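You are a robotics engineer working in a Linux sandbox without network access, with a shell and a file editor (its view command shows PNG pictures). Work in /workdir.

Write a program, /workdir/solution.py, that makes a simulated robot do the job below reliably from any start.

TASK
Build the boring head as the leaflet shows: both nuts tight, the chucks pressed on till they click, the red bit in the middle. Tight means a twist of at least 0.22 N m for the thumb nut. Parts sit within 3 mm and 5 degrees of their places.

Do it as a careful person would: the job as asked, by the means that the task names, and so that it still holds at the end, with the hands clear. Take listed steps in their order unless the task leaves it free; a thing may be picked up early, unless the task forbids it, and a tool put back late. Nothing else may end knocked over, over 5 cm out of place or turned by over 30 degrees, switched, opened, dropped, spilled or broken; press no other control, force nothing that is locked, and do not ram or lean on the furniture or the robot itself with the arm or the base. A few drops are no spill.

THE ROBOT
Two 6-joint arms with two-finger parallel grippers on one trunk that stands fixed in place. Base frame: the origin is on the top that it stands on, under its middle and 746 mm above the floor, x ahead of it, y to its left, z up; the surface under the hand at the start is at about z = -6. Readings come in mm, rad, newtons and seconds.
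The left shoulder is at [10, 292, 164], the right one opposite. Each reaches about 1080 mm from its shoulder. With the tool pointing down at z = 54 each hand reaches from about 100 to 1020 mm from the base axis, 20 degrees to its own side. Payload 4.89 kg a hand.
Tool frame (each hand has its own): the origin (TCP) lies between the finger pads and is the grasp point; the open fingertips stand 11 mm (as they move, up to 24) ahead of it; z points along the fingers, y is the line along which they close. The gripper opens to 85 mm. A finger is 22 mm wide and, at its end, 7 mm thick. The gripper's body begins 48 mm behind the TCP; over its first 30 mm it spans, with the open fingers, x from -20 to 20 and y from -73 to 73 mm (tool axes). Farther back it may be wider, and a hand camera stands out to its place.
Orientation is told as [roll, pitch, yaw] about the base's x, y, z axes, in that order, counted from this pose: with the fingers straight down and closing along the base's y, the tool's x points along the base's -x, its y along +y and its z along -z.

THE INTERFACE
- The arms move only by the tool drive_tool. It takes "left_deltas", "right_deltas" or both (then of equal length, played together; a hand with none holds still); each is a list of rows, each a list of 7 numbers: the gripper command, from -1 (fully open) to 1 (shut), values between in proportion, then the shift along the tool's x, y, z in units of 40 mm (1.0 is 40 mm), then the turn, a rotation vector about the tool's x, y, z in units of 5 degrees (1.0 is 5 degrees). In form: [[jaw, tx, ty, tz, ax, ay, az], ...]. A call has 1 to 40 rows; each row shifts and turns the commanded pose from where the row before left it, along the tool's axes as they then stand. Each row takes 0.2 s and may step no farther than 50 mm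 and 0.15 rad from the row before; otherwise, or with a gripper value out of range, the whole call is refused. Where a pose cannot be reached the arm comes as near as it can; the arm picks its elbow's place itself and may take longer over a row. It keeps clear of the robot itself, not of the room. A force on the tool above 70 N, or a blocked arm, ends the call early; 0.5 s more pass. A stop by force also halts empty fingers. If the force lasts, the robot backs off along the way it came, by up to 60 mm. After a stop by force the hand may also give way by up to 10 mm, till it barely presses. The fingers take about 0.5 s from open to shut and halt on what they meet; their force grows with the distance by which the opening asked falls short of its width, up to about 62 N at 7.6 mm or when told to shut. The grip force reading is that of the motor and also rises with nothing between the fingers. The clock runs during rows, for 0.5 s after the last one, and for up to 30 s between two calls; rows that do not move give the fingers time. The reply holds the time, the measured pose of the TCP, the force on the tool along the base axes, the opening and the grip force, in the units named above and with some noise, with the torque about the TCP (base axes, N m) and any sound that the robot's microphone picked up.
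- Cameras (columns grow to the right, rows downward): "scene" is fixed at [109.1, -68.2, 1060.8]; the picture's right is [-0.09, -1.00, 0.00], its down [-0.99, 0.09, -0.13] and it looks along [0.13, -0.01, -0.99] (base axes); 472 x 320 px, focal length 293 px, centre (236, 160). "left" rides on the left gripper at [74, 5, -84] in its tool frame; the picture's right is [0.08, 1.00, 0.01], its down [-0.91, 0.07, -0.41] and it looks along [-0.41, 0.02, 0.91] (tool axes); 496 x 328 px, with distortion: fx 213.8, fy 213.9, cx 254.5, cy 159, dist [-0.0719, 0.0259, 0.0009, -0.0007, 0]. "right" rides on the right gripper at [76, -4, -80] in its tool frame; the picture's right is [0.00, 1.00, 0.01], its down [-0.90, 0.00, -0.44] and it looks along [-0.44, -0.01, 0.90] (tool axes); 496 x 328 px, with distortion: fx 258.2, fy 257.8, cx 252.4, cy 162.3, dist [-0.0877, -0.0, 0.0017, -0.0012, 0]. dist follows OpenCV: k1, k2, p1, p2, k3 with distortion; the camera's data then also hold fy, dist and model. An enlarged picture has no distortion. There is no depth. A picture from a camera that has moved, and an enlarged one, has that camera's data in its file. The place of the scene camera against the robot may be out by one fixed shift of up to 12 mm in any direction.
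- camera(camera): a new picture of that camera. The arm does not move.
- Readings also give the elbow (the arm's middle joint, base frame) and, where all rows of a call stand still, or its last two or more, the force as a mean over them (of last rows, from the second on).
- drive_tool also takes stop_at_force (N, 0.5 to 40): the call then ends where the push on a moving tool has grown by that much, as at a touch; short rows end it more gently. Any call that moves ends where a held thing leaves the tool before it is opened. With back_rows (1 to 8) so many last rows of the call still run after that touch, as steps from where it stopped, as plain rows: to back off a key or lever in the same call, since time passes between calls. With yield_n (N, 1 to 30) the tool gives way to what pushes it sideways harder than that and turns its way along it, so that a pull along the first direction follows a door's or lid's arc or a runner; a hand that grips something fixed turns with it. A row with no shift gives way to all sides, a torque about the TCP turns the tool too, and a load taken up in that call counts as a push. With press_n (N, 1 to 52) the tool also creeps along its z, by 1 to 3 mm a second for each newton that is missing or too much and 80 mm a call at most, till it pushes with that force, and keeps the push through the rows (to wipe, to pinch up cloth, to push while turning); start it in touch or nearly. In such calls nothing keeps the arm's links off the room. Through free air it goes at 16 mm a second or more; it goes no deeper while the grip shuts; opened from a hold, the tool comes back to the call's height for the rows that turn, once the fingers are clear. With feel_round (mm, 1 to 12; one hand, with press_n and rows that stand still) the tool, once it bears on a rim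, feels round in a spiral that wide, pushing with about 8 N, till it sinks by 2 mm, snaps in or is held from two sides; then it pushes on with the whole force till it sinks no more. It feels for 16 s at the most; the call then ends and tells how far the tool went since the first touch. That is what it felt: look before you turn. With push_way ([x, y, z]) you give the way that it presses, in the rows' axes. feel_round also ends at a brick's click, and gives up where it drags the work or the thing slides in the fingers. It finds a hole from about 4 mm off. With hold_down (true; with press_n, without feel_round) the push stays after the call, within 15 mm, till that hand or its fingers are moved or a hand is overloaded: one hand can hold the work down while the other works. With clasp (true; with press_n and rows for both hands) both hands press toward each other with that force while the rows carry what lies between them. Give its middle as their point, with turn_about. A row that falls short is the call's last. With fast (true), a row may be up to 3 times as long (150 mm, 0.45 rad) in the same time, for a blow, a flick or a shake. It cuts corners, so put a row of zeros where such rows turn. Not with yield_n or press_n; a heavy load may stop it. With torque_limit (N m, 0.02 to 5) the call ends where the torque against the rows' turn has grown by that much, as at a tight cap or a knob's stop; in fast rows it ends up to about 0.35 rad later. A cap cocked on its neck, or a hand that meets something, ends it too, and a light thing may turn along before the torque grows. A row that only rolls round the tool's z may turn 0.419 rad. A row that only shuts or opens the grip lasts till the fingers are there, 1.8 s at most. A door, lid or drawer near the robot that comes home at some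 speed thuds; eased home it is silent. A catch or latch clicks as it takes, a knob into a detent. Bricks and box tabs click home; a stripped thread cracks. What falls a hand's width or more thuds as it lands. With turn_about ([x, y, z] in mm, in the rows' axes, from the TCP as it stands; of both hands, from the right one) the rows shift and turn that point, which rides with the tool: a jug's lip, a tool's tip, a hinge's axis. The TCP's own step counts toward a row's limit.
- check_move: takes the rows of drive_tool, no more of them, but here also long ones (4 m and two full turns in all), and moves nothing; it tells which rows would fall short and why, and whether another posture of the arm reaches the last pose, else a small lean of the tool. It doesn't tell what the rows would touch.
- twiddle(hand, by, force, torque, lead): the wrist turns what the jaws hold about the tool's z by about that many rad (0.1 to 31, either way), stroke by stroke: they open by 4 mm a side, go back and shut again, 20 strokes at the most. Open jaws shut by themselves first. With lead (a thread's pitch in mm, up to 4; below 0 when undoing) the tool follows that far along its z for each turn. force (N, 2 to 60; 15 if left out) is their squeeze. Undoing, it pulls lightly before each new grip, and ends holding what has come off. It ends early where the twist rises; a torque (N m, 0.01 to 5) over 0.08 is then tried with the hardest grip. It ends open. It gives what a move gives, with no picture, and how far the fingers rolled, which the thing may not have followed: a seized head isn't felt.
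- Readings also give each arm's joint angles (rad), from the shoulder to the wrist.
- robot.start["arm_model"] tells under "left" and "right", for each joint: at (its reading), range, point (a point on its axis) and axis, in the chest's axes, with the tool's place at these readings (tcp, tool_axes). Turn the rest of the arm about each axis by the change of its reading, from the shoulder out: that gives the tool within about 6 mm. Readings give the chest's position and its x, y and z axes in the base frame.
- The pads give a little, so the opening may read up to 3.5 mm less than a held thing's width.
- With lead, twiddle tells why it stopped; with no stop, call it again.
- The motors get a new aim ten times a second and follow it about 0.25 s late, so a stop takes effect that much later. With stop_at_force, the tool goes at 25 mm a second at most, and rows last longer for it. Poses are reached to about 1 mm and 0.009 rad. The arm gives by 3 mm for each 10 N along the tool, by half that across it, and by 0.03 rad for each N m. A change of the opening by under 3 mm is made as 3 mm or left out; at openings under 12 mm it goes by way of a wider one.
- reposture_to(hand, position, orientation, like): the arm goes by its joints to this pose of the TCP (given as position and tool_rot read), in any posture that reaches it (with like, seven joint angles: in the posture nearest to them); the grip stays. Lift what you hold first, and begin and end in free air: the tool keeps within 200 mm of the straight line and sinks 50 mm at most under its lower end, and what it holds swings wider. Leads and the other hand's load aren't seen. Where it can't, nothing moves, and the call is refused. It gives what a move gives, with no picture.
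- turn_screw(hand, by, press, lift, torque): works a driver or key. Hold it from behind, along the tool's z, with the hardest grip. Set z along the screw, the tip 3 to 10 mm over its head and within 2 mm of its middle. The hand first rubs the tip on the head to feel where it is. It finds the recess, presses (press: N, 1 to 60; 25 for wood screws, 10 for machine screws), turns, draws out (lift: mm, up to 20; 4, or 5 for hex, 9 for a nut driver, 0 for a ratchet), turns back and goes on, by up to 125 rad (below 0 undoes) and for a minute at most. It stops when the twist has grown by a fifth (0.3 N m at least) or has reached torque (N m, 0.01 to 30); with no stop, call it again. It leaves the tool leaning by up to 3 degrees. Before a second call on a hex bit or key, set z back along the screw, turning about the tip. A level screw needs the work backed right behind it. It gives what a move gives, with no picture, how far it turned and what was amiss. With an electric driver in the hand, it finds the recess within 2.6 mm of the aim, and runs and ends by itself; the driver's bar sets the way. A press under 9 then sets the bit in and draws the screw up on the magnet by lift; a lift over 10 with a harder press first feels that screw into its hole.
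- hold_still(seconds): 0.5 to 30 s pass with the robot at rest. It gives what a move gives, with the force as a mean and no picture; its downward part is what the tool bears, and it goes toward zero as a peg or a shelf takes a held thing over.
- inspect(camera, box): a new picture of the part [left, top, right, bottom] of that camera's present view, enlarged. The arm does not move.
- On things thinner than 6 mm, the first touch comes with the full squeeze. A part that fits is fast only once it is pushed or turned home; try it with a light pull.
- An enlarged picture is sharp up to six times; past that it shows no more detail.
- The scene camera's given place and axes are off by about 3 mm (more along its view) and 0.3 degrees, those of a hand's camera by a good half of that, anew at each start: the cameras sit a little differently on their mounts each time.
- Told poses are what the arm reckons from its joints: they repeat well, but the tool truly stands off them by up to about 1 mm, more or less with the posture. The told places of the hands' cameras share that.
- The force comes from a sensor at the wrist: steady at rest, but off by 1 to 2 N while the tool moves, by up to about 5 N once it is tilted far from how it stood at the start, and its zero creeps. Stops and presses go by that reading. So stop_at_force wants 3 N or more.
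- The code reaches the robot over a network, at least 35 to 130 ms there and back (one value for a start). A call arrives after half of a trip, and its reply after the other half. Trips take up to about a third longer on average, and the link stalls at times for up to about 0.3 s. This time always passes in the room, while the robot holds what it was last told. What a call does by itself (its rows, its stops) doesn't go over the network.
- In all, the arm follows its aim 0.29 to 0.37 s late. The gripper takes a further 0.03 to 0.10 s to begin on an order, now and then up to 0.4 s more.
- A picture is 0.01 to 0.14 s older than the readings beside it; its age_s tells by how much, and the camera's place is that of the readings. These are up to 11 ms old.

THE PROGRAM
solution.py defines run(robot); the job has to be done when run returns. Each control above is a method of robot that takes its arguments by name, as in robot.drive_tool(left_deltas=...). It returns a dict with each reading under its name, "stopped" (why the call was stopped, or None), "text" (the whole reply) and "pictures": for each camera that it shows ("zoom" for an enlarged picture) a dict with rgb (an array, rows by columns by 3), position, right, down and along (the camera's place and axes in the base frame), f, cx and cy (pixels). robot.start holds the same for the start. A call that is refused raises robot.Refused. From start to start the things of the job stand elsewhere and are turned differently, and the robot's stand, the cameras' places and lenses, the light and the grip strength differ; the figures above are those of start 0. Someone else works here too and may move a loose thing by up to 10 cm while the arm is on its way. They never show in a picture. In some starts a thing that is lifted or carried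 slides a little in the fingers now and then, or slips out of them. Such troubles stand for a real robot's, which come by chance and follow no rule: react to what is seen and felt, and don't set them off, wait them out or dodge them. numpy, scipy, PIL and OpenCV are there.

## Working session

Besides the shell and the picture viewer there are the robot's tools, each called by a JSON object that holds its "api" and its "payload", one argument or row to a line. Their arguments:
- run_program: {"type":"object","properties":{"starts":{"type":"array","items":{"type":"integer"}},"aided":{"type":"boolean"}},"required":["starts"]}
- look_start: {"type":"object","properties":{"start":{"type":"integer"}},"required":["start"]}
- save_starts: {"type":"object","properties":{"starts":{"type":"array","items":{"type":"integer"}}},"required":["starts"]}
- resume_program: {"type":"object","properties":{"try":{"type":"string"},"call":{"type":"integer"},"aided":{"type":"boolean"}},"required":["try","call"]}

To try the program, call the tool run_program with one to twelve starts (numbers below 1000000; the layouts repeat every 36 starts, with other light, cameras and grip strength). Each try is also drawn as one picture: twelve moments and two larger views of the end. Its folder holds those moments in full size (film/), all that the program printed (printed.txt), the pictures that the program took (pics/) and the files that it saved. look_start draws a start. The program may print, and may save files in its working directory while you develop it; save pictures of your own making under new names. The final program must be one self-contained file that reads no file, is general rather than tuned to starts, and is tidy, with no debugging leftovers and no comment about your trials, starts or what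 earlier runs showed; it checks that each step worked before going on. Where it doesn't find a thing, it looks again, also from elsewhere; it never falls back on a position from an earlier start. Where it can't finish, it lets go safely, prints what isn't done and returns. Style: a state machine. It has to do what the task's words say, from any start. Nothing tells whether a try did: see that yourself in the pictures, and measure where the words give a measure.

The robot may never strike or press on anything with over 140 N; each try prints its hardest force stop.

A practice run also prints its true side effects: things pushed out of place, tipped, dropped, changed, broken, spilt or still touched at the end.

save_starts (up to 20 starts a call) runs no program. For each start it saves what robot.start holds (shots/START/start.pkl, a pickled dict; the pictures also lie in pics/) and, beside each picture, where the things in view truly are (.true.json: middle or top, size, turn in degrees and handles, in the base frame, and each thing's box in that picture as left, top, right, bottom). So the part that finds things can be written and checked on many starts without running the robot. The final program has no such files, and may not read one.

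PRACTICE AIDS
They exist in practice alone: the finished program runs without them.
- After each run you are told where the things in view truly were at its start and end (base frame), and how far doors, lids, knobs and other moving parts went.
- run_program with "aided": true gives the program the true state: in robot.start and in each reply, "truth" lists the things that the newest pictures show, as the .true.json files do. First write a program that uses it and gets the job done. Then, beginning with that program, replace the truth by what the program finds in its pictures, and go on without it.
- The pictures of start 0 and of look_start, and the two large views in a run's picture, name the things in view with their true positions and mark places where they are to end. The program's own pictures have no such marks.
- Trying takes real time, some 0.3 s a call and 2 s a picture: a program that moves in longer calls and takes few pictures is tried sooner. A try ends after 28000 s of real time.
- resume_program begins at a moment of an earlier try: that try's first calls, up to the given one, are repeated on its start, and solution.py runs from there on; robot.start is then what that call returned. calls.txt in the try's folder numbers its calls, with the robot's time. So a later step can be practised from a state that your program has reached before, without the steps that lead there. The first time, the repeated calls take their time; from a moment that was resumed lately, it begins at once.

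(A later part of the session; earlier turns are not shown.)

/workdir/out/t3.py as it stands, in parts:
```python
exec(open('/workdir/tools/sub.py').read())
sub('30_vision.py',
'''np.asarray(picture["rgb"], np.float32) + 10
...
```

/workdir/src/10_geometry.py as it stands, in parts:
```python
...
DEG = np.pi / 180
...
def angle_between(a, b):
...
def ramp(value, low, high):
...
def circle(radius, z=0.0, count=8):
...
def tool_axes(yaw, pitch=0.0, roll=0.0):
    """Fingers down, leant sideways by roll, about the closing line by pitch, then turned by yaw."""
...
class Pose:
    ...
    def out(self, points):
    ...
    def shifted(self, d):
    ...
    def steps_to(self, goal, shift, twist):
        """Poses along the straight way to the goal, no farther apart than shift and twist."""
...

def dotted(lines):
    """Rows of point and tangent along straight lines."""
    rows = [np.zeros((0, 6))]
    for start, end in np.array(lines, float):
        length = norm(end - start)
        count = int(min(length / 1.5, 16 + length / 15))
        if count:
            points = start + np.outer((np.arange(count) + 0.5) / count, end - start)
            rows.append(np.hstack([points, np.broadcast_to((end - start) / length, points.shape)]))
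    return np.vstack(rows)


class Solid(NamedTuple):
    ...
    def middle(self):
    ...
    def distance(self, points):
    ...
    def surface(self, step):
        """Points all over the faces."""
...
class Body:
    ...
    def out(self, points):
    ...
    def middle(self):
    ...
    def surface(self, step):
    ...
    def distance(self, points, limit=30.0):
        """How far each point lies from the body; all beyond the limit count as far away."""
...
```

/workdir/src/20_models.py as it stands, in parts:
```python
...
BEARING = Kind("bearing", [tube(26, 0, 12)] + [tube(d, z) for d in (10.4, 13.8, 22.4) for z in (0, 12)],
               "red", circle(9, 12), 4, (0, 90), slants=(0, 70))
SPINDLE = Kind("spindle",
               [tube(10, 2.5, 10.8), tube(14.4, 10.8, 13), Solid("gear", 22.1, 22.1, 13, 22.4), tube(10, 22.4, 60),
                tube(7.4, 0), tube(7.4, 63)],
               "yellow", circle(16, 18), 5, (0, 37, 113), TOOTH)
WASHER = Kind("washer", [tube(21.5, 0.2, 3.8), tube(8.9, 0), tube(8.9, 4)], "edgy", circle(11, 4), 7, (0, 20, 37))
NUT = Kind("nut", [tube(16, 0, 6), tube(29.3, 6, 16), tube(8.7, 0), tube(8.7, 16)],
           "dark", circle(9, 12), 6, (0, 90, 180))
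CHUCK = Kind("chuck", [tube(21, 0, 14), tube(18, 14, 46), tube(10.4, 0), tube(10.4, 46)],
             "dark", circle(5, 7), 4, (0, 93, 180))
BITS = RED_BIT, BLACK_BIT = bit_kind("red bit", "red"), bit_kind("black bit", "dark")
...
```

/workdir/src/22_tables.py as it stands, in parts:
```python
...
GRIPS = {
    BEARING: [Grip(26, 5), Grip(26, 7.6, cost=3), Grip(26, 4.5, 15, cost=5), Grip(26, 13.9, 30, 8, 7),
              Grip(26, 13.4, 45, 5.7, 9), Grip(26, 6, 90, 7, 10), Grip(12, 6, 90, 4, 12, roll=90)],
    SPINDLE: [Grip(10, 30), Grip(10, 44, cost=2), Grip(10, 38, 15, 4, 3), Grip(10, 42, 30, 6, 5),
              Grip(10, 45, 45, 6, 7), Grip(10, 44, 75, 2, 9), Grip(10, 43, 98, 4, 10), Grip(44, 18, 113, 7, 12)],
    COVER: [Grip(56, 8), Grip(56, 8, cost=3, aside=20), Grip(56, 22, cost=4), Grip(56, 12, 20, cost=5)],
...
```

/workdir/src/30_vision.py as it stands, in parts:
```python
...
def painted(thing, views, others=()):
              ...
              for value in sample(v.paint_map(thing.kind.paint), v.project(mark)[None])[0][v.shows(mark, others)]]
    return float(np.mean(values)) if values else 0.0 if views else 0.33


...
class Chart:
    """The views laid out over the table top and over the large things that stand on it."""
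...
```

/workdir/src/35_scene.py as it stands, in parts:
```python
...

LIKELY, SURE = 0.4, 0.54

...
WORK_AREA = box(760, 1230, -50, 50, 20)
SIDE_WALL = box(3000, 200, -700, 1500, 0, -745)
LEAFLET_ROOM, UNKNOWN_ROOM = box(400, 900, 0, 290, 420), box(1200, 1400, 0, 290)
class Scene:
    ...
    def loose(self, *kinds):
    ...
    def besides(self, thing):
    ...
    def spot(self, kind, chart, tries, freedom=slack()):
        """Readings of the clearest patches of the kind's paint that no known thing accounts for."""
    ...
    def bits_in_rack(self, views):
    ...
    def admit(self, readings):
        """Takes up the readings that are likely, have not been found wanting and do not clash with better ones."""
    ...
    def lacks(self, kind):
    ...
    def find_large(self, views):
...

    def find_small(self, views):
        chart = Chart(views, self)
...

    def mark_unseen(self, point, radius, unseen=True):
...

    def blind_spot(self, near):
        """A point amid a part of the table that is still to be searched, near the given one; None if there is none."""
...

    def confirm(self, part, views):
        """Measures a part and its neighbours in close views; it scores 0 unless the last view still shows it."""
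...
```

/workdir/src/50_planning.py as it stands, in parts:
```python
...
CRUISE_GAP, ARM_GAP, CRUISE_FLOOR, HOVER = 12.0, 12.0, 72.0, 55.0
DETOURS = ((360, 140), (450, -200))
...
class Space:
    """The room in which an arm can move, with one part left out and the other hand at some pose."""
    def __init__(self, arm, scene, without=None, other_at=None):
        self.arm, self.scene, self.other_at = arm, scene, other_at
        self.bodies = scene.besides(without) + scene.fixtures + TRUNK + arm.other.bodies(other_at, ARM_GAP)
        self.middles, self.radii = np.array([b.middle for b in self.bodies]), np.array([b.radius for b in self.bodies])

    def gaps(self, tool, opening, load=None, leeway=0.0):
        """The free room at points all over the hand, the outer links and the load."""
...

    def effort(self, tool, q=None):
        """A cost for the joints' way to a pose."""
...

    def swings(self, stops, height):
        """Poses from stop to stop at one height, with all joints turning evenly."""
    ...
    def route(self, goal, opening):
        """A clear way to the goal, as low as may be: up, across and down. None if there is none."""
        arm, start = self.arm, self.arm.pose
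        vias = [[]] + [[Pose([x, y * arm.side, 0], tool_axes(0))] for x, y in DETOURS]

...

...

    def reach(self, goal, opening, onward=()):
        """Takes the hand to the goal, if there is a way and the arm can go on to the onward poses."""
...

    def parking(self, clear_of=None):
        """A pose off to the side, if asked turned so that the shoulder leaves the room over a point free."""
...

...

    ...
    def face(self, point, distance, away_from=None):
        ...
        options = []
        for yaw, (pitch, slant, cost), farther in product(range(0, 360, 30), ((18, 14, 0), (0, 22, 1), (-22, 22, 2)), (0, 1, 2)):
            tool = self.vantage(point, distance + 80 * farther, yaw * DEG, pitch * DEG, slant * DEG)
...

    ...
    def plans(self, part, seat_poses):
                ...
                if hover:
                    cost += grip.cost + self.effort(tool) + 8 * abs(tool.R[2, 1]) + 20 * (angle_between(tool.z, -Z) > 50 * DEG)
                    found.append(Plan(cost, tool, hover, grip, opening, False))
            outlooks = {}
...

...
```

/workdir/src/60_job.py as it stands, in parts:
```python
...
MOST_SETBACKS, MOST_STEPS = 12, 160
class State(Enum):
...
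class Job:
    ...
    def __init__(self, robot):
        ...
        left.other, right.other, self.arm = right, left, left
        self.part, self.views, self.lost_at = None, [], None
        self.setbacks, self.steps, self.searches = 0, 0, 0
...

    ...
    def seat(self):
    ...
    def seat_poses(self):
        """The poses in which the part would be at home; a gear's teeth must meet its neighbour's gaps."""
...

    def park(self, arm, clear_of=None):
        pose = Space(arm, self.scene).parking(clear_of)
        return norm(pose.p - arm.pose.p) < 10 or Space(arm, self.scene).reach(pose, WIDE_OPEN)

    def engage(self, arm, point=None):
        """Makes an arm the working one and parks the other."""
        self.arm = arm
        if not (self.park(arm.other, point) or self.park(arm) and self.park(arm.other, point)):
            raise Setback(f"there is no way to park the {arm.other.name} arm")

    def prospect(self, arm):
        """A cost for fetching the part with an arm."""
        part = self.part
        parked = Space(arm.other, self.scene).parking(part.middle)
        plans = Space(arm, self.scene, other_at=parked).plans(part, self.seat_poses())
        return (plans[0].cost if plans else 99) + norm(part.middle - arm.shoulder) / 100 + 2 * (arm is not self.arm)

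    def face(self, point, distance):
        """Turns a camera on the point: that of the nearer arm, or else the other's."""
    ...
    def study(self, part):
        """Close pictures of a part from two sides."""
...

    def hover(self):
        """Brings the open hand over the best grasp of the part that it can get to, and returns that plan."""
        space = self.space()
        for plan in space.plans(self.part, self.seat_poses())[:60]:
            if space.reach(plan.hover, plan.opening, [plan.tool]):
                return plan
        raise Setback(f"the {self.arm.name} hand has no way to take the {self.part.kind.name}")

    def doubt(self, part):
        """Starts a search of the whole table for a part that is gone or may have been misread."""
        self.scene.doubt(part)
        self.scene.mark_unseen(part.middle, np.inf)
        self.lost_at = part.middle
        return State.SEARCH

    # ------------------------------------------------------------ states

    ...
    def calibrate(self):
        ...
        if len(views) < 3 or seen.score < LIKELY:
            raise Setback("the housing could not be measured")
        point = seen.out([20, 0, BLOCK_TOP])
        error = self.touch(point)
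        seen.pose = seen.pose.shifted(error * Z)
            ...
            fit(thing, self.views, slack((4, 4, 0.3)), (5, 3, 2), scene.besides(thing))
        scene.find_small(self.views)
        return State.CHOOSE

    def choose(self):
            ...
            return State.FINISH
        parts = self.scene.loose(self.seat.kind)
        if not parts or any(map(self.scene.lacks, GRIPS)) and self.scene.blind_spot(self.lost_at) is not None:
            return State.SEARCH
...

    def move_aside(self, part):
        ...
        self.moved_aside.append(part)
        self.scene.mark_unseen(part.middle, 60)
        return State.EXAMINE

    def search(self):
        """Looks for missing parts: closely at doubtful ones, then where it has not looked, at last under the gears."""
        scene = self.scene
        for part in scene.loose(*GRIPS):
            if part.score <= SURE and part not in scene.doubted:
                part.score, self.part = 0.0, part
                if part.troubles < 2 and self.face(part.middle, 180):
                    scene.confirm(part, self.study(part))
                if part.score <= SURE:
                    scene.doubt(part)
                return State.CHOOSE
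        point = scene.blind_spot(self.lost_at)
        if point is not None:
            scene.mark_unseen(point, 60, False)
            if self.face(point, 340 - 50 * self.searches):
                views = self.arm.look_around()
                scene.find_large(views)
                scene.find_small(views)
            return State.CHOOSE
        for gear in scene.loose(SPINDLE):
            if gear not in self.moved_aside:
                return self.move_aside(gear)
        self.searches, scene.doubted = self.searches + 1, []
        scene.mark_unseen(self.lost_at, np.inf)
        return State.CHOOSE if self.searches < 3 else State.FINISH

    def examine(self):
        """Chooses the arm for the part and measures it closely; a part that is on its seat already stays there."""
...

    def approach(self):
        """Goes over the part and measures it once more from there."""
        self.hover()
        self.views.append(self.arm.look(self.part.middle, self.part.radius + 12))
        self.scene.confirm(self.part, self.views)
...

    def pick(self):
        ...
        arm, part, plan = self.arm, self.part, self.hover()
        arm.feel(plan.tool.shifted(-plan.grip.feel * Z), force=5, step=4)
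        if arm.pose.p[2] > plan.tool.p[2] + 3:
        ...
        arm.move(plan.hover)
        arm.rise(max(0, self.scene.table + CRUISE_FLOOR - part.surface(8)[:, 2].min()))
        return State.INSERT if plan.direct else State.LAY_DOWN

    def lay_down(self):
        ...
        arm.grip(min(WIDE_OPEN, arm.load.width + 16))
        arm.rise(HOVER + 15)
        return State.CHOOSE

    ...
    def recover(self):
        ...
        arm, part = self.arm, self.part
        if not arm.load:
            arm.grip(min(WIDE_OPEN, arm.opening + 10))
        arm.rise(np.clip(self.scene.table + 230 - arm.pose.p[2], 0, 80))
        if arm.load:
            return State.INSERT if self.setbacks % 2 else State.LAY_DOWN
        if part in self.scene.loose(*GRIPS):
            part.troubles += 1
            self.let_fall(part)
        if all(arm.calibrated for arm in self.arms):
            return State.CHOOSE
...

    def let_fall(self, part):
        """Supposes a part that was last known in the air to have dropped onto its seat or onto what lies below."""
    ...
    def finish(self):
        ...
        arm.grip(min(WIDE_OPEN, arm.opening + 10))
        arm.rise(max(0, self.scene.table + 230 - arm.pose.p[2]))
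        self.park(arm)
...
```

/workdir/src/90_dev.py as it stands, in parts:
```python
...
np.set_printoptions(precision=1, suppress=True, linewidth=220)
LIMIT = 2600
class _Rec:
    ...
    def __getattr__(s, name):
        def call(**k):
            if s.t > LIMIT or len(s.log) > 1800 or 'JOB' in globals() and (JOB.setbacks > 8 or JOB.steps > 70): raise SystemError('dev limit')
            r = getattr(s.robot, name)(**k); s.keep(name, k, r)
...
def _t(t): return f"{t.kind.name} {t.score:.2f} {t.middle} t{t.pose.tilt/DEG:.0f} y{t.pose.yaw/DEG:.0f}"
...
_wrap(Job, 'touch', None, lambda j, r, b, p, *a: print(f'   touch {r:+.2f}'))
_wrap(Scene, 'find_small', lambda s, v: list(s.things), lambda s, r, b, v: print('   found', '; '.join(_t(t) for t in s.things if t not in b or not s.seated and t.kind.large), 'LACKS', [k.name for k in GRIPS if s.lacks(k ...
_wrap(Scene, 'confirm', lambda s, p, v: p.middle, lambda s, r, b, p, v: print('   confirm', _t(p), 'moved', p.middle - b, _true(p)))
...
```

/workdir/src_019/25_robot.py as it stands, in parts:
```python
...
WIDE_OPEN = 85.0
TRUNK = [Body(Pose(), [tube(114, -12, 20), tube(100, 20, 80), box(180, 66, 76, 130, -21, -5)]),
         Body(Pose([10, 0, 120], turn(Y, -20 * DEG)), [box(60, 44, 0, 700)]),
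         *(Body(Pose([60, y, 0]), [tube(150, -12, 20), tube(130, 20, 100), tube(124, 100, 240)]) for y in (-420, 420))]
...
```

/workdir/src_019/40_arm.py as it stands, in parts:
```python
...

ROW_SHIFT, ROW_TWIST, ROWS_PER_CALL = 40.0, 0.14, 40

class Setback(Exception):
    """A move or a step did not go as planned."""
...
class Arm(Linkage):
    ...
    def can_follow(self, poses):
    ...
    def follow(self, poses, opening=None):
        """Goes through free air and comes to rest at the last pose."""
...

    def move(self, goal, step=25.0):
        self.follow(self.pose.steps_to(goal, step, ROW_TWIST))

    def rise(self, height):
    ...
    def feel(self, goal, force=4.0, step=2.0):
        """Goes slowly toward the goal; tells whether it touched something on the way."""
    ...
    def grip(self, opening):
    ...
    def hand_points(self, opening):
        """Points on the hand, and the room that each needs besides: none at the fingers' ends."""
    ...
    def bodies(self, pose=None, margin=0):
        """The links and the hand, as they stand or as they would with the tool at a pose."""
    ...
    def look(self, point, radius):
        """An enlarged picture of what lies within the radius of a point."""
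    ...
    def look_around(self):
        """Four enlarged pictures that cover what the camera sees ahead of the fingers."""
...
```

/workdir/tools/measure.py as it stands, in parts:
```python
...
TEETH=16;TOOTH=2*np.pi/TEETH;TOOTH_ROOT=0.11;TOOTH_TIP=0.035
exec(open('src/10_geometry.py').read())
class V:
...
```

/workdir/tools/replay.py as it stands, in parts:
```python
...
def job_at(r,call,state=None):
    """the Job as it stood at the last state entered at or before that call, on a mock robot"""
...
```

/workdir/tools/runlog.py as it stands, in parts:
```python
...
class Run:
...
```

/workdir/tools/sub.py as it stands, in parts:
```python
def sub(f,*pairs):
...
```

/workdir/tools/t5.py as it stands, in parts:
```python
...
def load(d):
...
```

```bash
cd /workdir; for f in sub.py build.sh sum.sh pr.sh g.sh runlog.py replay.py mock.py tight2.py; do echo "=== $f"; cat tools/$f; done; ls runs | tail -15
```

```text
=== sub.py
def sub(f,*pairs):
    f='/workdir/src/'+f;s=open(f).read()
    for a,b in zip(pairs[::2],pairs[1::2]):
        if isinstance(a,tuple):
            i=s.index(a[0]);j=s.index(a[1],i+1) if a[1] else len(s);s=s[:i]+b+s[j:]
        else:
            assert s.count(a)==1,(s.count(a),a);s=s.replace(a,b)
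    open(f,'w').write(s)
=== build.sh
cd /workdir; if [ "$1" = final ]; then cat src/[0-8]*.py > solution.py; else cat src/*.py > solution.py; fi; python3 -c "import solution" && wc -l solution.py
=== sum.sh
cd /workdir; n=${1:-$(ls runs | tail -1 | cut -d_ -f1)}; date; for d in runs/${n}_*; do echo "== $d seated $(grep -c 'is seated' $d/printed.txt)"; grep -E "^[A-Z_]+: |END|Error|SLID|passed its limit|thud|crack" $d/printed.txt | cut -c1-170 | uniq -c | sed 's/^ *//'; done
=== pr.sh
# pr.sh RUN FROM_PATTERN NLINES [exclude]
cd /workdir; grep . runs/$1/printed.txt | sed "s/  */ /g" | cut -c1-${W:-190} | awk "/$2/{f=1} f" | grep -vE "${4:-CHOOSE}" | head -${3:-60}
=== g.sh
# g.sh RUN PATTERN BEFORE AFTER [count]
cd /workdir; grep . runs/$1/printed.txt | sed "s/  */ /g" | cut -c1-${W:-150} | grep -B$3 -A$4 -m${5:-1} "$2"; echo ..........
=== runlog.py
exec(open('/workdir/tools/env.py').read())
import re
class Run:
    class Refused(Exception): pass
    def __init__(s,d):
        s.d=d=glob.glob(f'/workdir/runs/{d}')[0];s.log=pickle.load(open(d+'/log.pkl','rb'));s.start=s.log[0][2];s.txt=open(d+'/printed.txt').read()
        s.arms={'left':Arm(s,'left',1),'right':Arm(s,'right',-1)};l,r=s.arms.values();l.other,r.other=r,l
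        m=re.findall(r'mount \[(.*?)\] offset \[(.*?)\] s (\S+) \[(.*?)\]',s.txt);f=lambda t:np.array(t.split(),float)
        for a,e in zip((l,r),m): a.mount=f(e[0])/[1,1,1,1e3,1e3,1e3];a.offset=f(e[1]);s.scale=float(e[2]);s.hp=f(e[3]);s.table=s.hp[2]
    def reply(s,i):
        r=dict(s.log[i][2]);r['pictures']={n:dict(p,rgb=cv2.imdecode(p['rgb'],1)) for n,p in r['pictures'].items()};return r
    def camera(s,camera): return s.reply(1 if camera=='left' else 2)
    def inspect(s,**k): return s.reply(s.i)
    def view(s,i):
        while s.log[i][0]!='inspect': i-=1
        s.i=i
        for a in s.arms.values(): a.note(next(e[2] for e in s.log[i::-1] if a.name+'_position' in e[2]))
        a=s.arms[s.log[i][1]['camera']];v=a.picture([0]*4);v.tool=a.pose;v.i=i;return v
    def views(s,a,b): return [s.view(i) for i in range(a,b+1) if s.log[i][0]=='inspect']
    def truth(s,i):
        t=s.log[i][2].get('truth',[]);t=t['things'] if isinstance(t,dict) else t
        return [true_thing(x,s.scale) for x in t if x['name'] in NAMES]
    def near(s,v,kind=None):
        return min((t for t in s.truth(v.i) if kind in(None,t.kind)),key=lambda t:norm(v.project(t.middle)-v.size/2))
=== replay.py
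exec(open('/workdir/tools/runlog.py').read())
_m=open('/workdir/tools/mock.py').read();exec(_m[_m.index('from scipy'):_m.index("if __name__")])
KK={k.name:k for k in list(globals().values()) if isinstance(k,Kind)}
def job_at(r,call,state=None):
    """the Job as it stood at the last state entered at or before that call, on a mock robot"""
    S=pickle.load(open(r.d+'/scenes.pkl','rb'));c,n,todo,th=[e for e in S if e[0]<=call and state in(None,e[1])][-1]
    st=dict(r.start,pictures={'left':r.reply(1)['pictures']['left'],'right':r.reply(2)['pictures']['right']})
    rb=Mock(st);j=Job(rb);sc=j.scene;sc.table,sc.scale=r.table,r.scale;j.todo=SEATS[len(SEATS)-todo:]
    for k,p,R,s,q,seated,me in th:
        t=Thing(KK[k],Pose(p,R),s);t.score=q;sc.things.append(t)
        if seated: sc.seated.append(t)
        if me: j.part=t
    sc.seated.sort(key=lambda t:([s.kind for s in SEATS].index(t.kind),j.housing.into(t.middle)[0]))
    sc.place_bench(Pose(j.housing.pose.p,attitude(wrap(j.housing.pose.yaw-np.pi/2,np.pi))))
    e=next(e[2] for e in r.log[c::-1] if 'left_position' in e[2])
    for a in j.arms:
        rb.P[a.name]=Pose(e[a.name+'_position'],tool_axes(*e[a.name+'_tool_rot'][::-1]));a.calibrated=True
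    for a in j.arms:a.note(rb.reply())
    return j
def top(j,c,half=130,extra=(),k=2.5):
    g=np.arange(-half,half,1/k);P=np.stack(np.meshgrid(c[0]-g,c[1]-g,indexing='ij'),-1).reshape(-1,2);H=np.zeros(len(P))
    for z in (2,5,9,15,22,28,45,70,100,160):
        for b in j.scene.things+j.scene.fixtures+TRUNK:
            H[b.distance(np.c_[P,np.full(len(P),j.scene.table+z)],1)<0]=z
    im=cv2.applyColorMap((np.sqrt(H/160)*255).astype(np.uint8).reshape(len(g),-1),cv2.COLORMAP_VIRIDIS)
    for pts,col in extra:
        for p in pts: cv2.circle(im,(int((c[1]-p[1]+half)*k),int((c[0]-p[0]+half)*k)),1,col,-1)
    return im
def crop(v,t,T,rad=45,size=300):
    im=cv2.copyMakeBorder(draw(v,T,k=4),900,900,900,900,0);c=(v.project(t.middle)*4).astype(int)+900;h=int(rad*v.pixels_per_mm(t.middle)*4)
    return cv2.resize(im[c[1]-h:c[1]+h,c[0]-h:c[0]+h],(size,size),interpolation=cv2.INTER_AREA)
def who(sp,tool,opening=85,load=None):
    B=sp.bodies;out=[]
    if sp.arm.joints(tool,.15) is None: return 'ik',sp.arm.joints(tool,9)
    g=sp.gaps(tool,opening,load,.15);i=int(g.argmin());M,R=sp.middles,sp.radii;w='self/table'
    for k,b in enumerate(B):
        sp.bodies=B[:k]+B[k+1:];sp.middles=np.delete(M,k,0);sp.radii=np.delete(R,k)
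        if sp.gaps(tool,opening,load,.15)[i]>g[i]+.01: w=getattr(getattr(b,'kind',0),'name',f'body{k-len(B)}')
    sp.bodies,sp.middles,sp.radii=B,M,R
    return round(g[i]),w,(f'link{(i-len(g)+36)//9+2}' if i>=len(g)-36 else 'hand')
=== mock.py
# kinematic stand-in for the robot, with things placed from saved truth; tests the planning alone
exec(open('/workdir/tools/env.py').read())
from scipy.spatial.transform import Rotation
class Mock:
    class Refused(Exception): pass
    def __init__(s,st):
        s.st=st;s.P={h:Pose(st[h+'_position'],tool_axes(0)) for h in('left','right')};s.o={'left':85,'right':85};s.start=s.reply();s.n=0
    def reply(s):
        r=dict(stopped=None,text='')
        for h,P in s.P.items():
            q=Linkage(1 if h=='left' else -1).joints(P,.2)
            r.update({h+'_position':list(P.p),h+'_tool_rot':list(Rotation.from_matrix(P.R@np.diag([-1.,1,-1])).as_euler('xyz')),h+'_joint angles':list(np.insert(q,2,0)),h+'_opening':s.o[h]})
        return r
    def camera(s,camera): return s.st
    def check_move(s,**k): return dict(text='every row is in reach')
    def drive_tool(s,**k):
        h='left' if 'left_deltas' in k else 'right'
        for r in k[h+'_deltas']:
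            r=np.array(r);assert norm(r[1:4])*40<50 and norm(r[4:])*5*DEG<.15;s.P[h]=s.P[h]*Pose(r[1:4]*40,turn(r[4:],5*DEG));s.o[h]=(1-r[0])*42.5;s.n+=1
        return s.reply()
if __name__=='__main__':
  import os
  for s in map(int,sys.argv[1:]):
    st=pickle.load(open(f'shots/{s}/start.pkl','rb'));rb=Mock(st);j=Job(rb);sc=j.scene
    sc.table,sc.scale,_,th=pickle.load(open(f'out/scene{s}.pkl','rb'));KK={k.name:k for k in list(globals().values()) if isinstance(k,Kind)};print('==',s)
    for n,p,R,q in th: sc.things.append(Thing(KK[n],Pose(p,R),sc.scale));sc.things[-1].score=q
    truth=pickle.load(open(f'runs/011_start{s}/log.pkl','rb'))[1];T=[true_thing(t,sc.scale) for t in truth if t['name'] in NAMES]
    d=np.median([u.middle-t.middle for t in sc.things for u in T if u.kind is t.kind and norm(u.middle-t.middle)<12],axis=0);sc.table+=d[2]
    for t in sc.things:t.pose=t.pose.shifted(d)
    for u in T:
        u.score=.9;low=u.surface(2)[:,2].min()-sc.table
        if low<3:u.pose=u.pose.shifted(-low*Z)
    sc.things=[t for t in sc.things if t.kind not in GRIPS and not(t.kind is LEAFLET and s in(18,73)) or t.kind in GRIPS and sum(u.kind is t.kind for u in T)<count_of(t.kind) and not any(clash(t,u) for u in T)]+T
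    sc.place_bench(Pose(j.housing.pose.p,attitude(wrap(j.housing.pose.yaw-np.pi/2,np.pi))))
    for a in j.arms:a.rise(400-a.pose.p[2])
    while j.todo:
        if j.choose() is State.SEARCH: print('missing',j.seat.kind.name);j.todo.pop(0);continue
        part=j.part;arms=sorted(j.arms,key=j.prospect)
        for a in arms:
            t0=time.time();n=rb.n;j.engage(a,part.middle);f=j.space().face(part.middle,170);t1=time.time();sp=j.space();pl=sp.plans(part,j.seat_poses());t2=time.time()
            p=next((p for p in pl[:60] if sp.reach(p.tool.shifted(HOVER*Z),p.opening)),None)
            if not(p and f and p.cost<7+31*(part.kind is CHUCK)+3*(part.kind is WASHER)) or time.time()-t0>6:
                print(f'{part.kind.name} {part.score:.2f} {part.middle.round()} t{part.pose.tilt/DEG:.0f} {a.name} face {f} {t1-t0:.1f}+{t2-t1:.1f}+{time.time()-t2:.1f}s rows {rb.n-n} plans {len(pl)}',p and (round(float(p.cost),1),tuple(p.grip)[:4],round(p.opening),p.direct,round(float(p.tool.R[2,1]),2)),a.other.pose.p.round())
            if p:break
        part.pose=j.seat_poses()[0];sc.seated.append(part);j.todo.pop(0)
=== tight2.py
src=open('/workdir/tools/tight.py').read();exec(src[:src.index("if __name__=='__main__'")])
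r=Run(sys.argv[1]);rng=np.random.default_rng(2)
for kind in (BEARING,SPINDLE,NUT,WASHER,BLACK_BIT):
    c=int(re.findall(r'#(\d+) >EXAMINE . '+kind.name,r.txt)[0]);j=job_at(r,c,'EXAMINE');t=j.part;sc=j.scene
    for tilt in kind.rests[:1 if kind is WASHER else 9][kind in BITS:]:
        n=0;bad=[]
        while n<14:
            p=np.array([rng.uniform(40,470),rng.uniform(-400,400),sc.table]);t.pose=t.at(Pose(R=attitude(rng.uniform(0,6.28),tilt))).resting(p).pose
            g=min(b.distance(t.surface(3),60).min() for b in sc.large+TRUNK)
            if not 0<g<25 or min(b.distance(t.surface(3)).min() for b in sc.besides(t) if not b.kind.large)<22: continue
            n+=1
            if not sum(map(len,try_part(j,t))): bad.append((t.middle.round()[:2].tolist(),round(g),min(sc.large+TRUNK,key=lambda b:b.distance(t.surface(3)).min()) in TRUNK))
        print(kind.name,round(tilt/DEG),bad,flush=True)
019_start5
019_start8
019_start9
020_start1
020_start10
020_start12
020_start14
020_start15
020_start16
020_start17
020_start18
020_start19
020_start5
020_start7
020_start8
```

```bash
cd /workdir; export OMP_NUM_THREADS=1 OPENBLAS_NUM_THREADS=1; cat > /tmp/a.py <<'E'
import pickle,collections,re
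for s in (15,16,19):
    L=pickle.load(open(f'/workdir/runs/020_start{s}/log.pkl','rb'))
    n=0
    for i,(nm,k,r) in enumerate(L):
        if nm=='check_move' and 'every row' not in r['text']:
            n+=1
            if n%12==1: print(s,i,len(list(k.values())[0]),r['text'][:420].replace('\n',' | '))
    print(s,n,sorted(r.keys()) if 0 else '')
r=[e[2] for e in L if e[0]=='check_move' and 'every row' not in e[2]['text']][0];print(r.keys())
E
python3 /tmp/a.py; W=130 sh tools/g.sh 020_start15 "^PICK:" 14 3 2
```

```text
15 747 2 right hand would fall short: row 2 (row 2: the arm would meet the robot's body; short by 54.0 mm and 0.0 rad; another posture of the arm reaches the last pose)
15 4 
16 175 37 right hand would fall short: row 37 (row 37: the arm would meet the robot's body; short by 9.0 mm and 0.0 rad; no clear posture reaches the last pose from here; it does with the tool turned by [0.122, 0.209, 0.105] rad about the base axes)
16 12 
19 196 21 right hand would fall short: row 14, 15, 16, 17, 18 (row 14: the arm would meet the robot's body; short by 4.0 mm and 0.105 rad; another posture of the arm reaches the last pose)
19 5 
dict_keys(['stopped', 'text', 'right hand would fall short', 'truth', 'pictures'])
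680s #448 >FASTEN r washer
680s #448 >CHECK r washer
 fit check washer 0.63 [ 289.1 -152.6 59.8] t0 y30 moved [-0. 0.3 0.3]
The washer at -86 mm is seated.
 checked TRUE[-0.1 -0.1 -0.6] t0
682s #451 >EXAMINE r washer
 plans 8 0.5s 3.0 (22, 1.1, 0, 0) o35 True
 plans 8 0.4s 2.7 (22, 1.1, 0, 0) o35 True
 confirm washer 0.73 [ 340. -310.4 22.6] t20 y-82 moved [-0.1 -0.3 -1.6] TRUE[0. 0.4 1.4] t20
688s #457 >APPROACH r washer
 plans 14 0.7s 5.9 (22, 1.1, 0, 0) o35 True
 confirm washer 0.75 [ 339.9 -310.3 23.1] t20 y-115 moved [-0.1 0.1 0.5] TRUE[0.1 0.3 0.9] t20
695s #460 >PICK r washer
 plans 0 0.1s
PICK: the right hand has no way to take the washer
695s #460 >RECOVER r washer
699s #462 >EXAMINE r washer
 plans 0 0.3s
--
1524s #734 >CHECK r chuck
 fit check chuck 0.71 [289. -67. 84.] t0 y0 moved [ 0.1 -0.1 -1.5]
The chuck at +0 mm is seated.
 checked TRUE[ 0.1 -0.1 0.4] t0
1526s #737 >EXAMINE r chuck
 plans 0 1.8s
 plans 1 0.4s 42.7 (46, 23, 90, 5) o59 False
 confirm chuck 0.67 [ 181.7 -424. 8.9] t93 y-65 moved [-0.3 0.1 -0.1] TRUE[0.3 0. 0.1] t93
1543s #743 >APPROACH r chuck
 plans 1 0.4s 42.5 (46, 23, 90, 5) o59 False
 confirm chuck 0.67 [ 181.9 -423.8 8.9] t93 y-65 moved [0.2 0.2 0. ] TRUE[ 0.1 -0.2 0.1] t93
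1550s #746 >PICK r chuck
 plans 1 0.4s 41.6 (46, 23, 90, 5) o59 False
 x 2 right hand would fall short: row 2 (row 2: the arm would meet the robot's body; short by 54.0 mm and 0.0 rad; another posture
PICK: the right hand has no way to take the chuck
1550s #747 >RECOVER r chuck
1554s #749 >EXAMINE r chuck
 plans 0 1.7s
..........
```

```bash
cd /workdir; cp -r src src_020; cat > /tmp/e.py <<'E'
exec(open('/workdir/tools/sub.py').read())
sub('20_models.py','"dark", circle(5, 7), 4, (0, 93, 180))','"dark", circle(5, 7), 4, (0, 93, 180), slants=(12, 90))')
sub('30_vision.py','if views else 0.33','if views else 0.27')
sub('10_geometry.py','def dotted(lines):','''def through(corners, shift, twist):
    """Poses from each corner to the next."""
    legs = [(a, b) for a, b in zip(corners, corners[1:]) if norm(a.p - b.p) + 100 * norm(a.R - b.R) > 0.1]
    return [pose for a, b in legs for pose in a.steps_to(b, shift, twist)] or corners[-1:]


def dotted(lines):''')
sub('35_scene.py','LIKELY, SURE = 0.4, 0.54','LIKELY, PROMISING, SURE = 0.4, 0.47, 0.54',
 '1500, 0, -745)','1500, 0, -720)',
 ('    def find_small(','    def blind_spot('),'''    def find_small(self, views, tries, focus=True):
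        """Looks for the parts that are missing; what the views show of the cells in focus counts as searched."""
        chart = Chart(views, self)
        seen = np.any([~self.top, *chart.shown], axis=0) & focus
        self.unseen &= cv2.erode(seen.astype(np.uint8), np.ones((9, 9))) == 0
        self.admit(self.bits_in_rack(views))
        for kinds in ([SPINDLE], [BEARING], [CHUCK, NUT], [WASHER], BITS):
            self.admit([reading for kind in kinds if self.lacks(kind) for reading in self.spot(kind, chart, tries)])

    def cells_near(self, point, radius):
        return self.top & (norm((Chart.GRID - point)[..., :2], axis=2) < radius)

''')
sub('50_planning.py',
 '''        self.bodies = scene.besides(without) + scene.fixtures + TRUNK + arm.other.bodies(other_at, ARM_GAP)
''','''        self.other_arm = arm.other.bodies(other_at, ARM_GAP)
        self.bodies = scene.besides(without) + scene.fixtures + TRUNK + self.other_arm
''',
 '    def effort(','''    def nearness(self, tool, opening):
        """A cost for coming within the berth that the robot keeps around its shoulders."""
        points = tool.out(self.arm.hand_points(round(opening))[0])
        shoulders = TRUNK[2:] + self.arm.bodies(tool)[:1] + self.other_arm[:1]
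        return 12 * ramp(min(body.distance(points, 40).min() for body in shoulders), 34, 18)

    def room(self, tool, opening):
        """The least free room around the arm and its load."""
        return self.gaps(tool, opening, self.arm.load, 0.15).min()

    def effort(''',
 ('        arm, start = self.arm, self.arm.pose\n        vias','    def reach('),'''        def least(pose):
            return min(CRUISE_GAP, *(gap + 0.1 * norm(pose.p[:2] - xy) - 3 for xy, gap in ends))

        start = self.arm.pose
        vias = [[]] + [[Pose([x, y * self.arm.side, 0], tool_axes(0))] for x, y in DETOURS]
        ends = [(end.p[:2], self.room(end, opening)) for end in (start, goal)]
        low, high = sorted((start.p[2], goal.p[2]))
        heights = [*(high + np.array([0, 35, 70, 120, 190, 280])), *np.arange(low, high, 45)[::-1]]
        for via, height in product(vias, heights):
            across = self.swings([start, *via, goal], height)
            poses = through([start, *across, goal], ROW_SHIFT, ROW_TWIST)
            if across and all(self.room(pose, opening) > least(pose) for pose in poses):
                return poses
        return None

''',
 '    def parking(','''    def withdraw(self, height):
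        """Lifts the hand by the height: straight up, or else after backing out from under what is in the way."""
        arm, start = self.arm, self.arm.pose
        least = min(self.room(start, arm.opening), 5) - 3
        asides = np.vstack([0 * Z, circle(70), circle(140), circle(220)])
        for aside, back in product(asides, (0 * Z, HOVER * Z, -HOVER * start.z)):
            shifts = np.cumsum([0 * Z, back, aside, max(height - back[2], 0) * Z], axis=0)
            poses = through([start.shifted(shift) for shift in shifts], GENTLE_SHIFT, ROW_TWIST)
            if all(self.room(pose, arm.opening) > least for pose in poses) and arm.can_follow(poses):
                return arm.follow(poses)

    def parking(''',
 '(-22, 22, 2)','(-22, 5, 2)',
 '''                    cost += grip.cost + self.effort(tool) + 8 * abs(tool.R[2, 1]) + 20 * (angle_between(tool.z, -Z) > 50 * DEG)
''','''                    cost += grip.cost + self.effort(tool) + self.nearness(tool, opening)
                    cost += 8 * abs(tool.R[2, 1]) + 20 * (angle_between(tool.z, -Z) > 50 * DEG)
''')
sub('40_arm.py','ROW_SHIFT, ROW_TWIST, ROWS_PER_CALL = 40.0, 0.14, 40','ROW_SHIFT, GENTLE_SHIFT, ROW_TWIST, ROWS_PER_CALL = 40.0, 25.0, 0.14, 40',
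 '''    def move(self, goal, step=25.0):
        self.follow(self.pose.steps_to(goal, step, ROW_TWIST))''','''    def move(self, goal):
        self.follow(self.pose.steps_to(goal, GENTLE_SHIFT, ROW_TWIST))''')
sub('60_job.py','12, 160','12, 500',
 'self.part, self.views, self.lost_at = None, [], None','self.part, self.plan, self.views, self.lost_at = None, None, [], None',
 ('    def park(','    def prospect('),'''    def park(self, arm, clear_of=None):
        space = Space(arm, self.scene)
        pose = space.parking(clear_of)
        if norm(pose.p - arm.pose.p) < 10 or space.reach(pose, WIDE_OPEN):
            return True
        space.withdraw(pose.p[2] - arm.pose.p[2])
        return space.reach(pose, WIDE_OPEN)

    def engage(self, arm, point=None):
        """Makes an arm the working one and parks the other, if it can so that it leaves a point free."""
        self.arm, other = arm, arm.other
        if not (self.park(other, point) or self.park(arm) and self.park(other, point) or self.park(other)):
            raise Setback(f"there is no way to park the {other.name} arm")

''',
 ('    def hover(','    # ------------------------------------------------------------ states'),'''    def hover(self):
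        """Brings the open hand over the best grasp of the part that it can get to, and returns that plan or None."""
        space = self.space()
        plans = space.plans(self.part, self.seat_poses())[:60]
        return next((plan for plan in plans if space.reach(plan.hover, plan.opening, [plan.tool])), None)

    def doubt(self, part):
        """Starts a search of the whole table for a part that is gone or may have been misread."""
        self.scene.doubt(part)
        self.scene.unseen, self.lost_at = self.scene.top.copy(), part.middle
        return State.SEARCH

''',
 '''            raise Setback("the housing could not be measured")
''','''            raise Setback("the housing could not be measured")
        self.views += views[::3]
''',
 'scene.find_small(self.views)','scene.find_small(self.views, 10)',
 'parts = self.scene.loose(self.seat.kind)\n','parts = [t for t in self.scene.loose(self.seat.kind) if t.score > SURE or self.searches]\n',
 'self.scene.mark_unseen(part.middle, 60)','self.scene.unseen |= self.scene.cells_near(part.middle, 60)',
 ('    def search(','    def examine('),'''    def search(self):
        """Looks for missing parts: closely at doubtful ones, then where it has not looked, at last under the gears."""
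        scene, point = self.scene, self.scene.blind_spot(self.lost_at)
        least = LIKELY if point is None else PROMISING
        leads = [t for t in scene.loose(*GRIPS) if least < t.score <= SURE and t not in scene.doubted]
        gears = [t for t in scene.loose(SPINDLE) if t not in self.moved_aside]
        if leads:
            self.part = part = max(leads, key=lambda t: t.score)
            part.score = 0.0
            if part.troubles < 2 and self.face(part.middle, 180):
                scene.confirm(part, self.study(part))
            if part.score <= SURE:
                scene.doubt(part)
        elif point is not None:
            scene.unseen &= ~scene.cells_near(point, 60)
            if self.face(point, 340 - 40 * self.searches):
                views = self.arm.look_around()
                scene.find_large(views)
                scene.find_small(views, 16, scene.cells_near(point, 180) | ~scene.top if self.searches else True)
        elif gears:
            return self.move_aside(gears[0])
        else:
            self.searches, scene.doubted, scene.unseen = self.searches + 1, [], scene.top.copy()
        return State.CHOOSE if self.searches < MOST_SEARCHES else State.FINISH

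''',
 'MOST_SETBACKS, MOST_STEPS = 12, 500','MOST_SETBACKS, MOST_SEARCHES, MOST_STEPS = 12, 4, 500',
 ('        self.hover()\n        self.views.append','        arm.feel(plan.tool.shifted(-plan'),'''        part, before, plan = self.part, self.part.middle, self.hover()
        if plan:
            self.views.append(self.arm.look(part.middle, part.radius + 12))
            self.scene.confirm(part, self.views)
            if part.score <= LIKELY:
                return self.doubt(part)
            plan = self.hover() or norm(part.middle - before) < 1.5 and plan
        if not plan:
            raise Setback(f"the {self.arm.name} hand has no way to take the {part.kind.name}")
        self.plan = plan
        return State.PICK

    def pick(self):
        """Takes the part, checks its width between the fingers and lifts it."""
        arm, part, plan = self.arm, self.part, self.plan
''',
 'arm.rise(max(0, self.scene.table + CRUISE_FLOOR - part.surface(8)[:, 2].min()))','self.space().withdraw(self.scene.table + CRUISE_FLOOR - part.surface(8)[:, 2].min())',
 '        arm.rise(HOVER + 15)\n','        self.space().withdraw(HOVER + 15)\n',
 ('        if not arm.load:\n            arm.grip(min(WIDE_OPEN, arm.opening + 10))\n        arm.rise(np.clip','        if all(arm.calibrated'),'''        if not arm.load:
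            arm.grip(min(WIDE_OPEN, arm.opening + 10))
            if part in self.scene.loose(*GRIPS):
                part.troubles += 1
                self.let_fall(part)
        self.space().withdraw(min(self.scene.table + 230 - arm.pose.p[2], 80))
        if arm.load:
            return State.INSERT if self.setbacks % 2 else State.LAY_DOWN
''',
 'arm.rise(max(0, self.scene.table + 230 - arm.pose.p[2]))','self.space().withdraw(self.scene.table + 230 - arm.pose.p[2])')
sub('90_dev.py','JOB.setbacks > 8 or JOB.steps > 70','JOB.setbacks > 9 or JOB.steps > 200','LIMIT = 2600','LIMIT = 3200',
 "lambda s, v: list(s.things), lambda s, r, b, v: print('   found', '; '.join(_t(t) for t in s.things if t not in b or not s.seated and t.kind.large)",
 "lambda s, *v: list(s.things), lambda s, r, b, v, n, *a: print('   found', '; '.join(_t(t) for t in s.things if t not in b or n == 10 and t.kind.large)")
E
python3 /tmp/e.py && sed -i 's/thud|crack"/thud|crack|leant"/' tools/sum.sh && sh tools/build.sh; grep -n "mark_unseen\|find_small" -r src tools/*.py
```

```text
1768 solution.py
src/90_dev.py:51:_wrap(Scene, 'find_small', lambda s, *v: list(s.things), lambda s, r, b, v, n, *a: print('   found', '; '.join(_t(t) for t in s.things if t not in b or n == 10 and t.kind.large), 'LACKS', [k.name for k in GRIPS if s.lacks(k)]))
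src/60_job.py:203:        scene.find_small(self.views, 10)
src/60_job.py:246:                scene.find_small(views, 16, scene.cells_near(point, 180) | ~scene.top if self.searches else True)
src/35_scene.py:133:    def find_small(self, views, tries, focus=True):
tools/bench.py:15:    r,V,sc,T=survey_of(name);R=[];ad=sc.admit;sc.admit=lambda x:(R.extend(x),ad(x));t0=time.time();sc.find_small(V)
tools/cache.py:7:    sc.find_large(vs);sc.find_small(vs)
```

```bash
cd /workdir; export OMP_NUM_THREADS=1 OPENBLAS_NUM_THREADS=1; cat > /tmp/e.py <<'E'
exec(open('/workdir/tools/sub.py').read())
sub('35_scene.py','seen = np.any([~self.top, *chart.shown], axis=0) & focus','seen = np.any(chart.shown, axis=0) & focus | ~self.top')
sub('60_job.py','scene.cells_near(point, 180) | ~scene.top if self.searches else True','scene.cells_near(point, 180 if self.searches else np.inf)',
'''            plan = self.hover() or norm(part.middle - before) < 1.5 and plan
''','''            shift = part.middle - before
            plan = self.hover() or norm(shift) < 1.5 and plan._replace(tool=plan.tool.shifted(shift))
''')
E
python3 /tmp/e.py && sh tools/build.sh; sed -i 's/sc.find_small(V)/sc.find_small(V,10)/' tools/bench.py; cat > /tmp/a.py <<'E'
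exec(open('/workdir/tools/replay.py').read())
for name,c in (('020_start12',634),('020_start18',364)):
    r=Run(name);j=job_at(r,c)
    print(name,[a.pose.p.round() for a in j.arms],j.part.middle.round())
    for a in j.arms:
        j=job_at(r,c);a=j.arms[a.side<0];t0=time.time()
        try: j.engage(a,j.part.middle);print(' ok',a.name,[b.pose.p.round() for b in j.arms],j.robot.n,round(time.time()-t0,1))
        except Setback as e: print(' fail',e)
E
python3 /tmp/a.py
```

```text
1769 solution.py
020_start12 [array([380., 518., 404.]), array([155., 152.,  90.])] [147. 157.   4.]
 ok left [array([380., 518., 404.]), array([ 394., -449.,  404.])] 41 0.4
 ok right [array([-132.,  694.,  404.]), array([155., 152.,  90.])] 18 0.0Traceback (most recent call last):
  File "/tmp/a.py", line 4, in <module>
    print(name,[a.pose.p.round() for a in j.arms],j.part.middle.round())
                                                  ^^^^^^^^^^^^^
AttributeError: 'NoneType' object has no attribute 'middle'
```

```bash
cd /workdir; export OMP_NUM_THREADS=1 OPENBLAS_NUM_THREADS=1; cat > /tmp/a.py <<'E'
exec(open('/workdir/tools/replay.py').read())
for name in ('020_start12','020_start18'):
  r=Run(name)
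  cs=[int(m) for m in re.findall(r'no way to park.*\n\d+s #(\d+) >RECOVER',r.txt)];print(cs)
  for c in cs[:2]:
    j=job_at(r,c)
    print(name,c,[a.pose.p.round() for a in j.arms])
    for a in j.arms:
        j=job_at(r,c);a=j.arms[a.side<0];t0=time.time()
        try: j.engage(a,j.part.middle if j.part else None);print(' ok',a.name,[b.pose.p.round() for b in j.arms],j.robot.n,round(time.time()-t0,1))
        except Setback as e: print(' fail',e)
E
python3 /tmp/a.py
```

```text
[634]
020_start12 634 [array([380., 518., 404.]), array([155., 152.,  90.])]
 ok left [array([380., 518., 404.]), array([ 394., -449.,  404.])] 41 0.4
 ok right [array([-132.,  694.,  404.]), array([155., 152.,  90.])] 18 0.0
[365, 368, 371, 374, 377, 380, 383, 386]
020_start18 365 [array([ 247., -358.,  104.]), array([ 380., -315.,  404.])]
 ok left [array([ 247., -358.,  104.]), array([ 394., -449.,  404.])] 6 0.0
 ok right [array([380., 518., 404.]), array([ 380., -315.,  404.])] 52 0.9
020_start18 368 [array([ 247., -358.,  104.]), array([ 380., -315.,  404.])]
 ok left [array([ 247., -358.,  104.]), array([ 394., -449.,  404.])] 6 0.0
 ok right [array([380., 518., 404.]), array([ 380., -315.,  404.])] 52 0.9
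```

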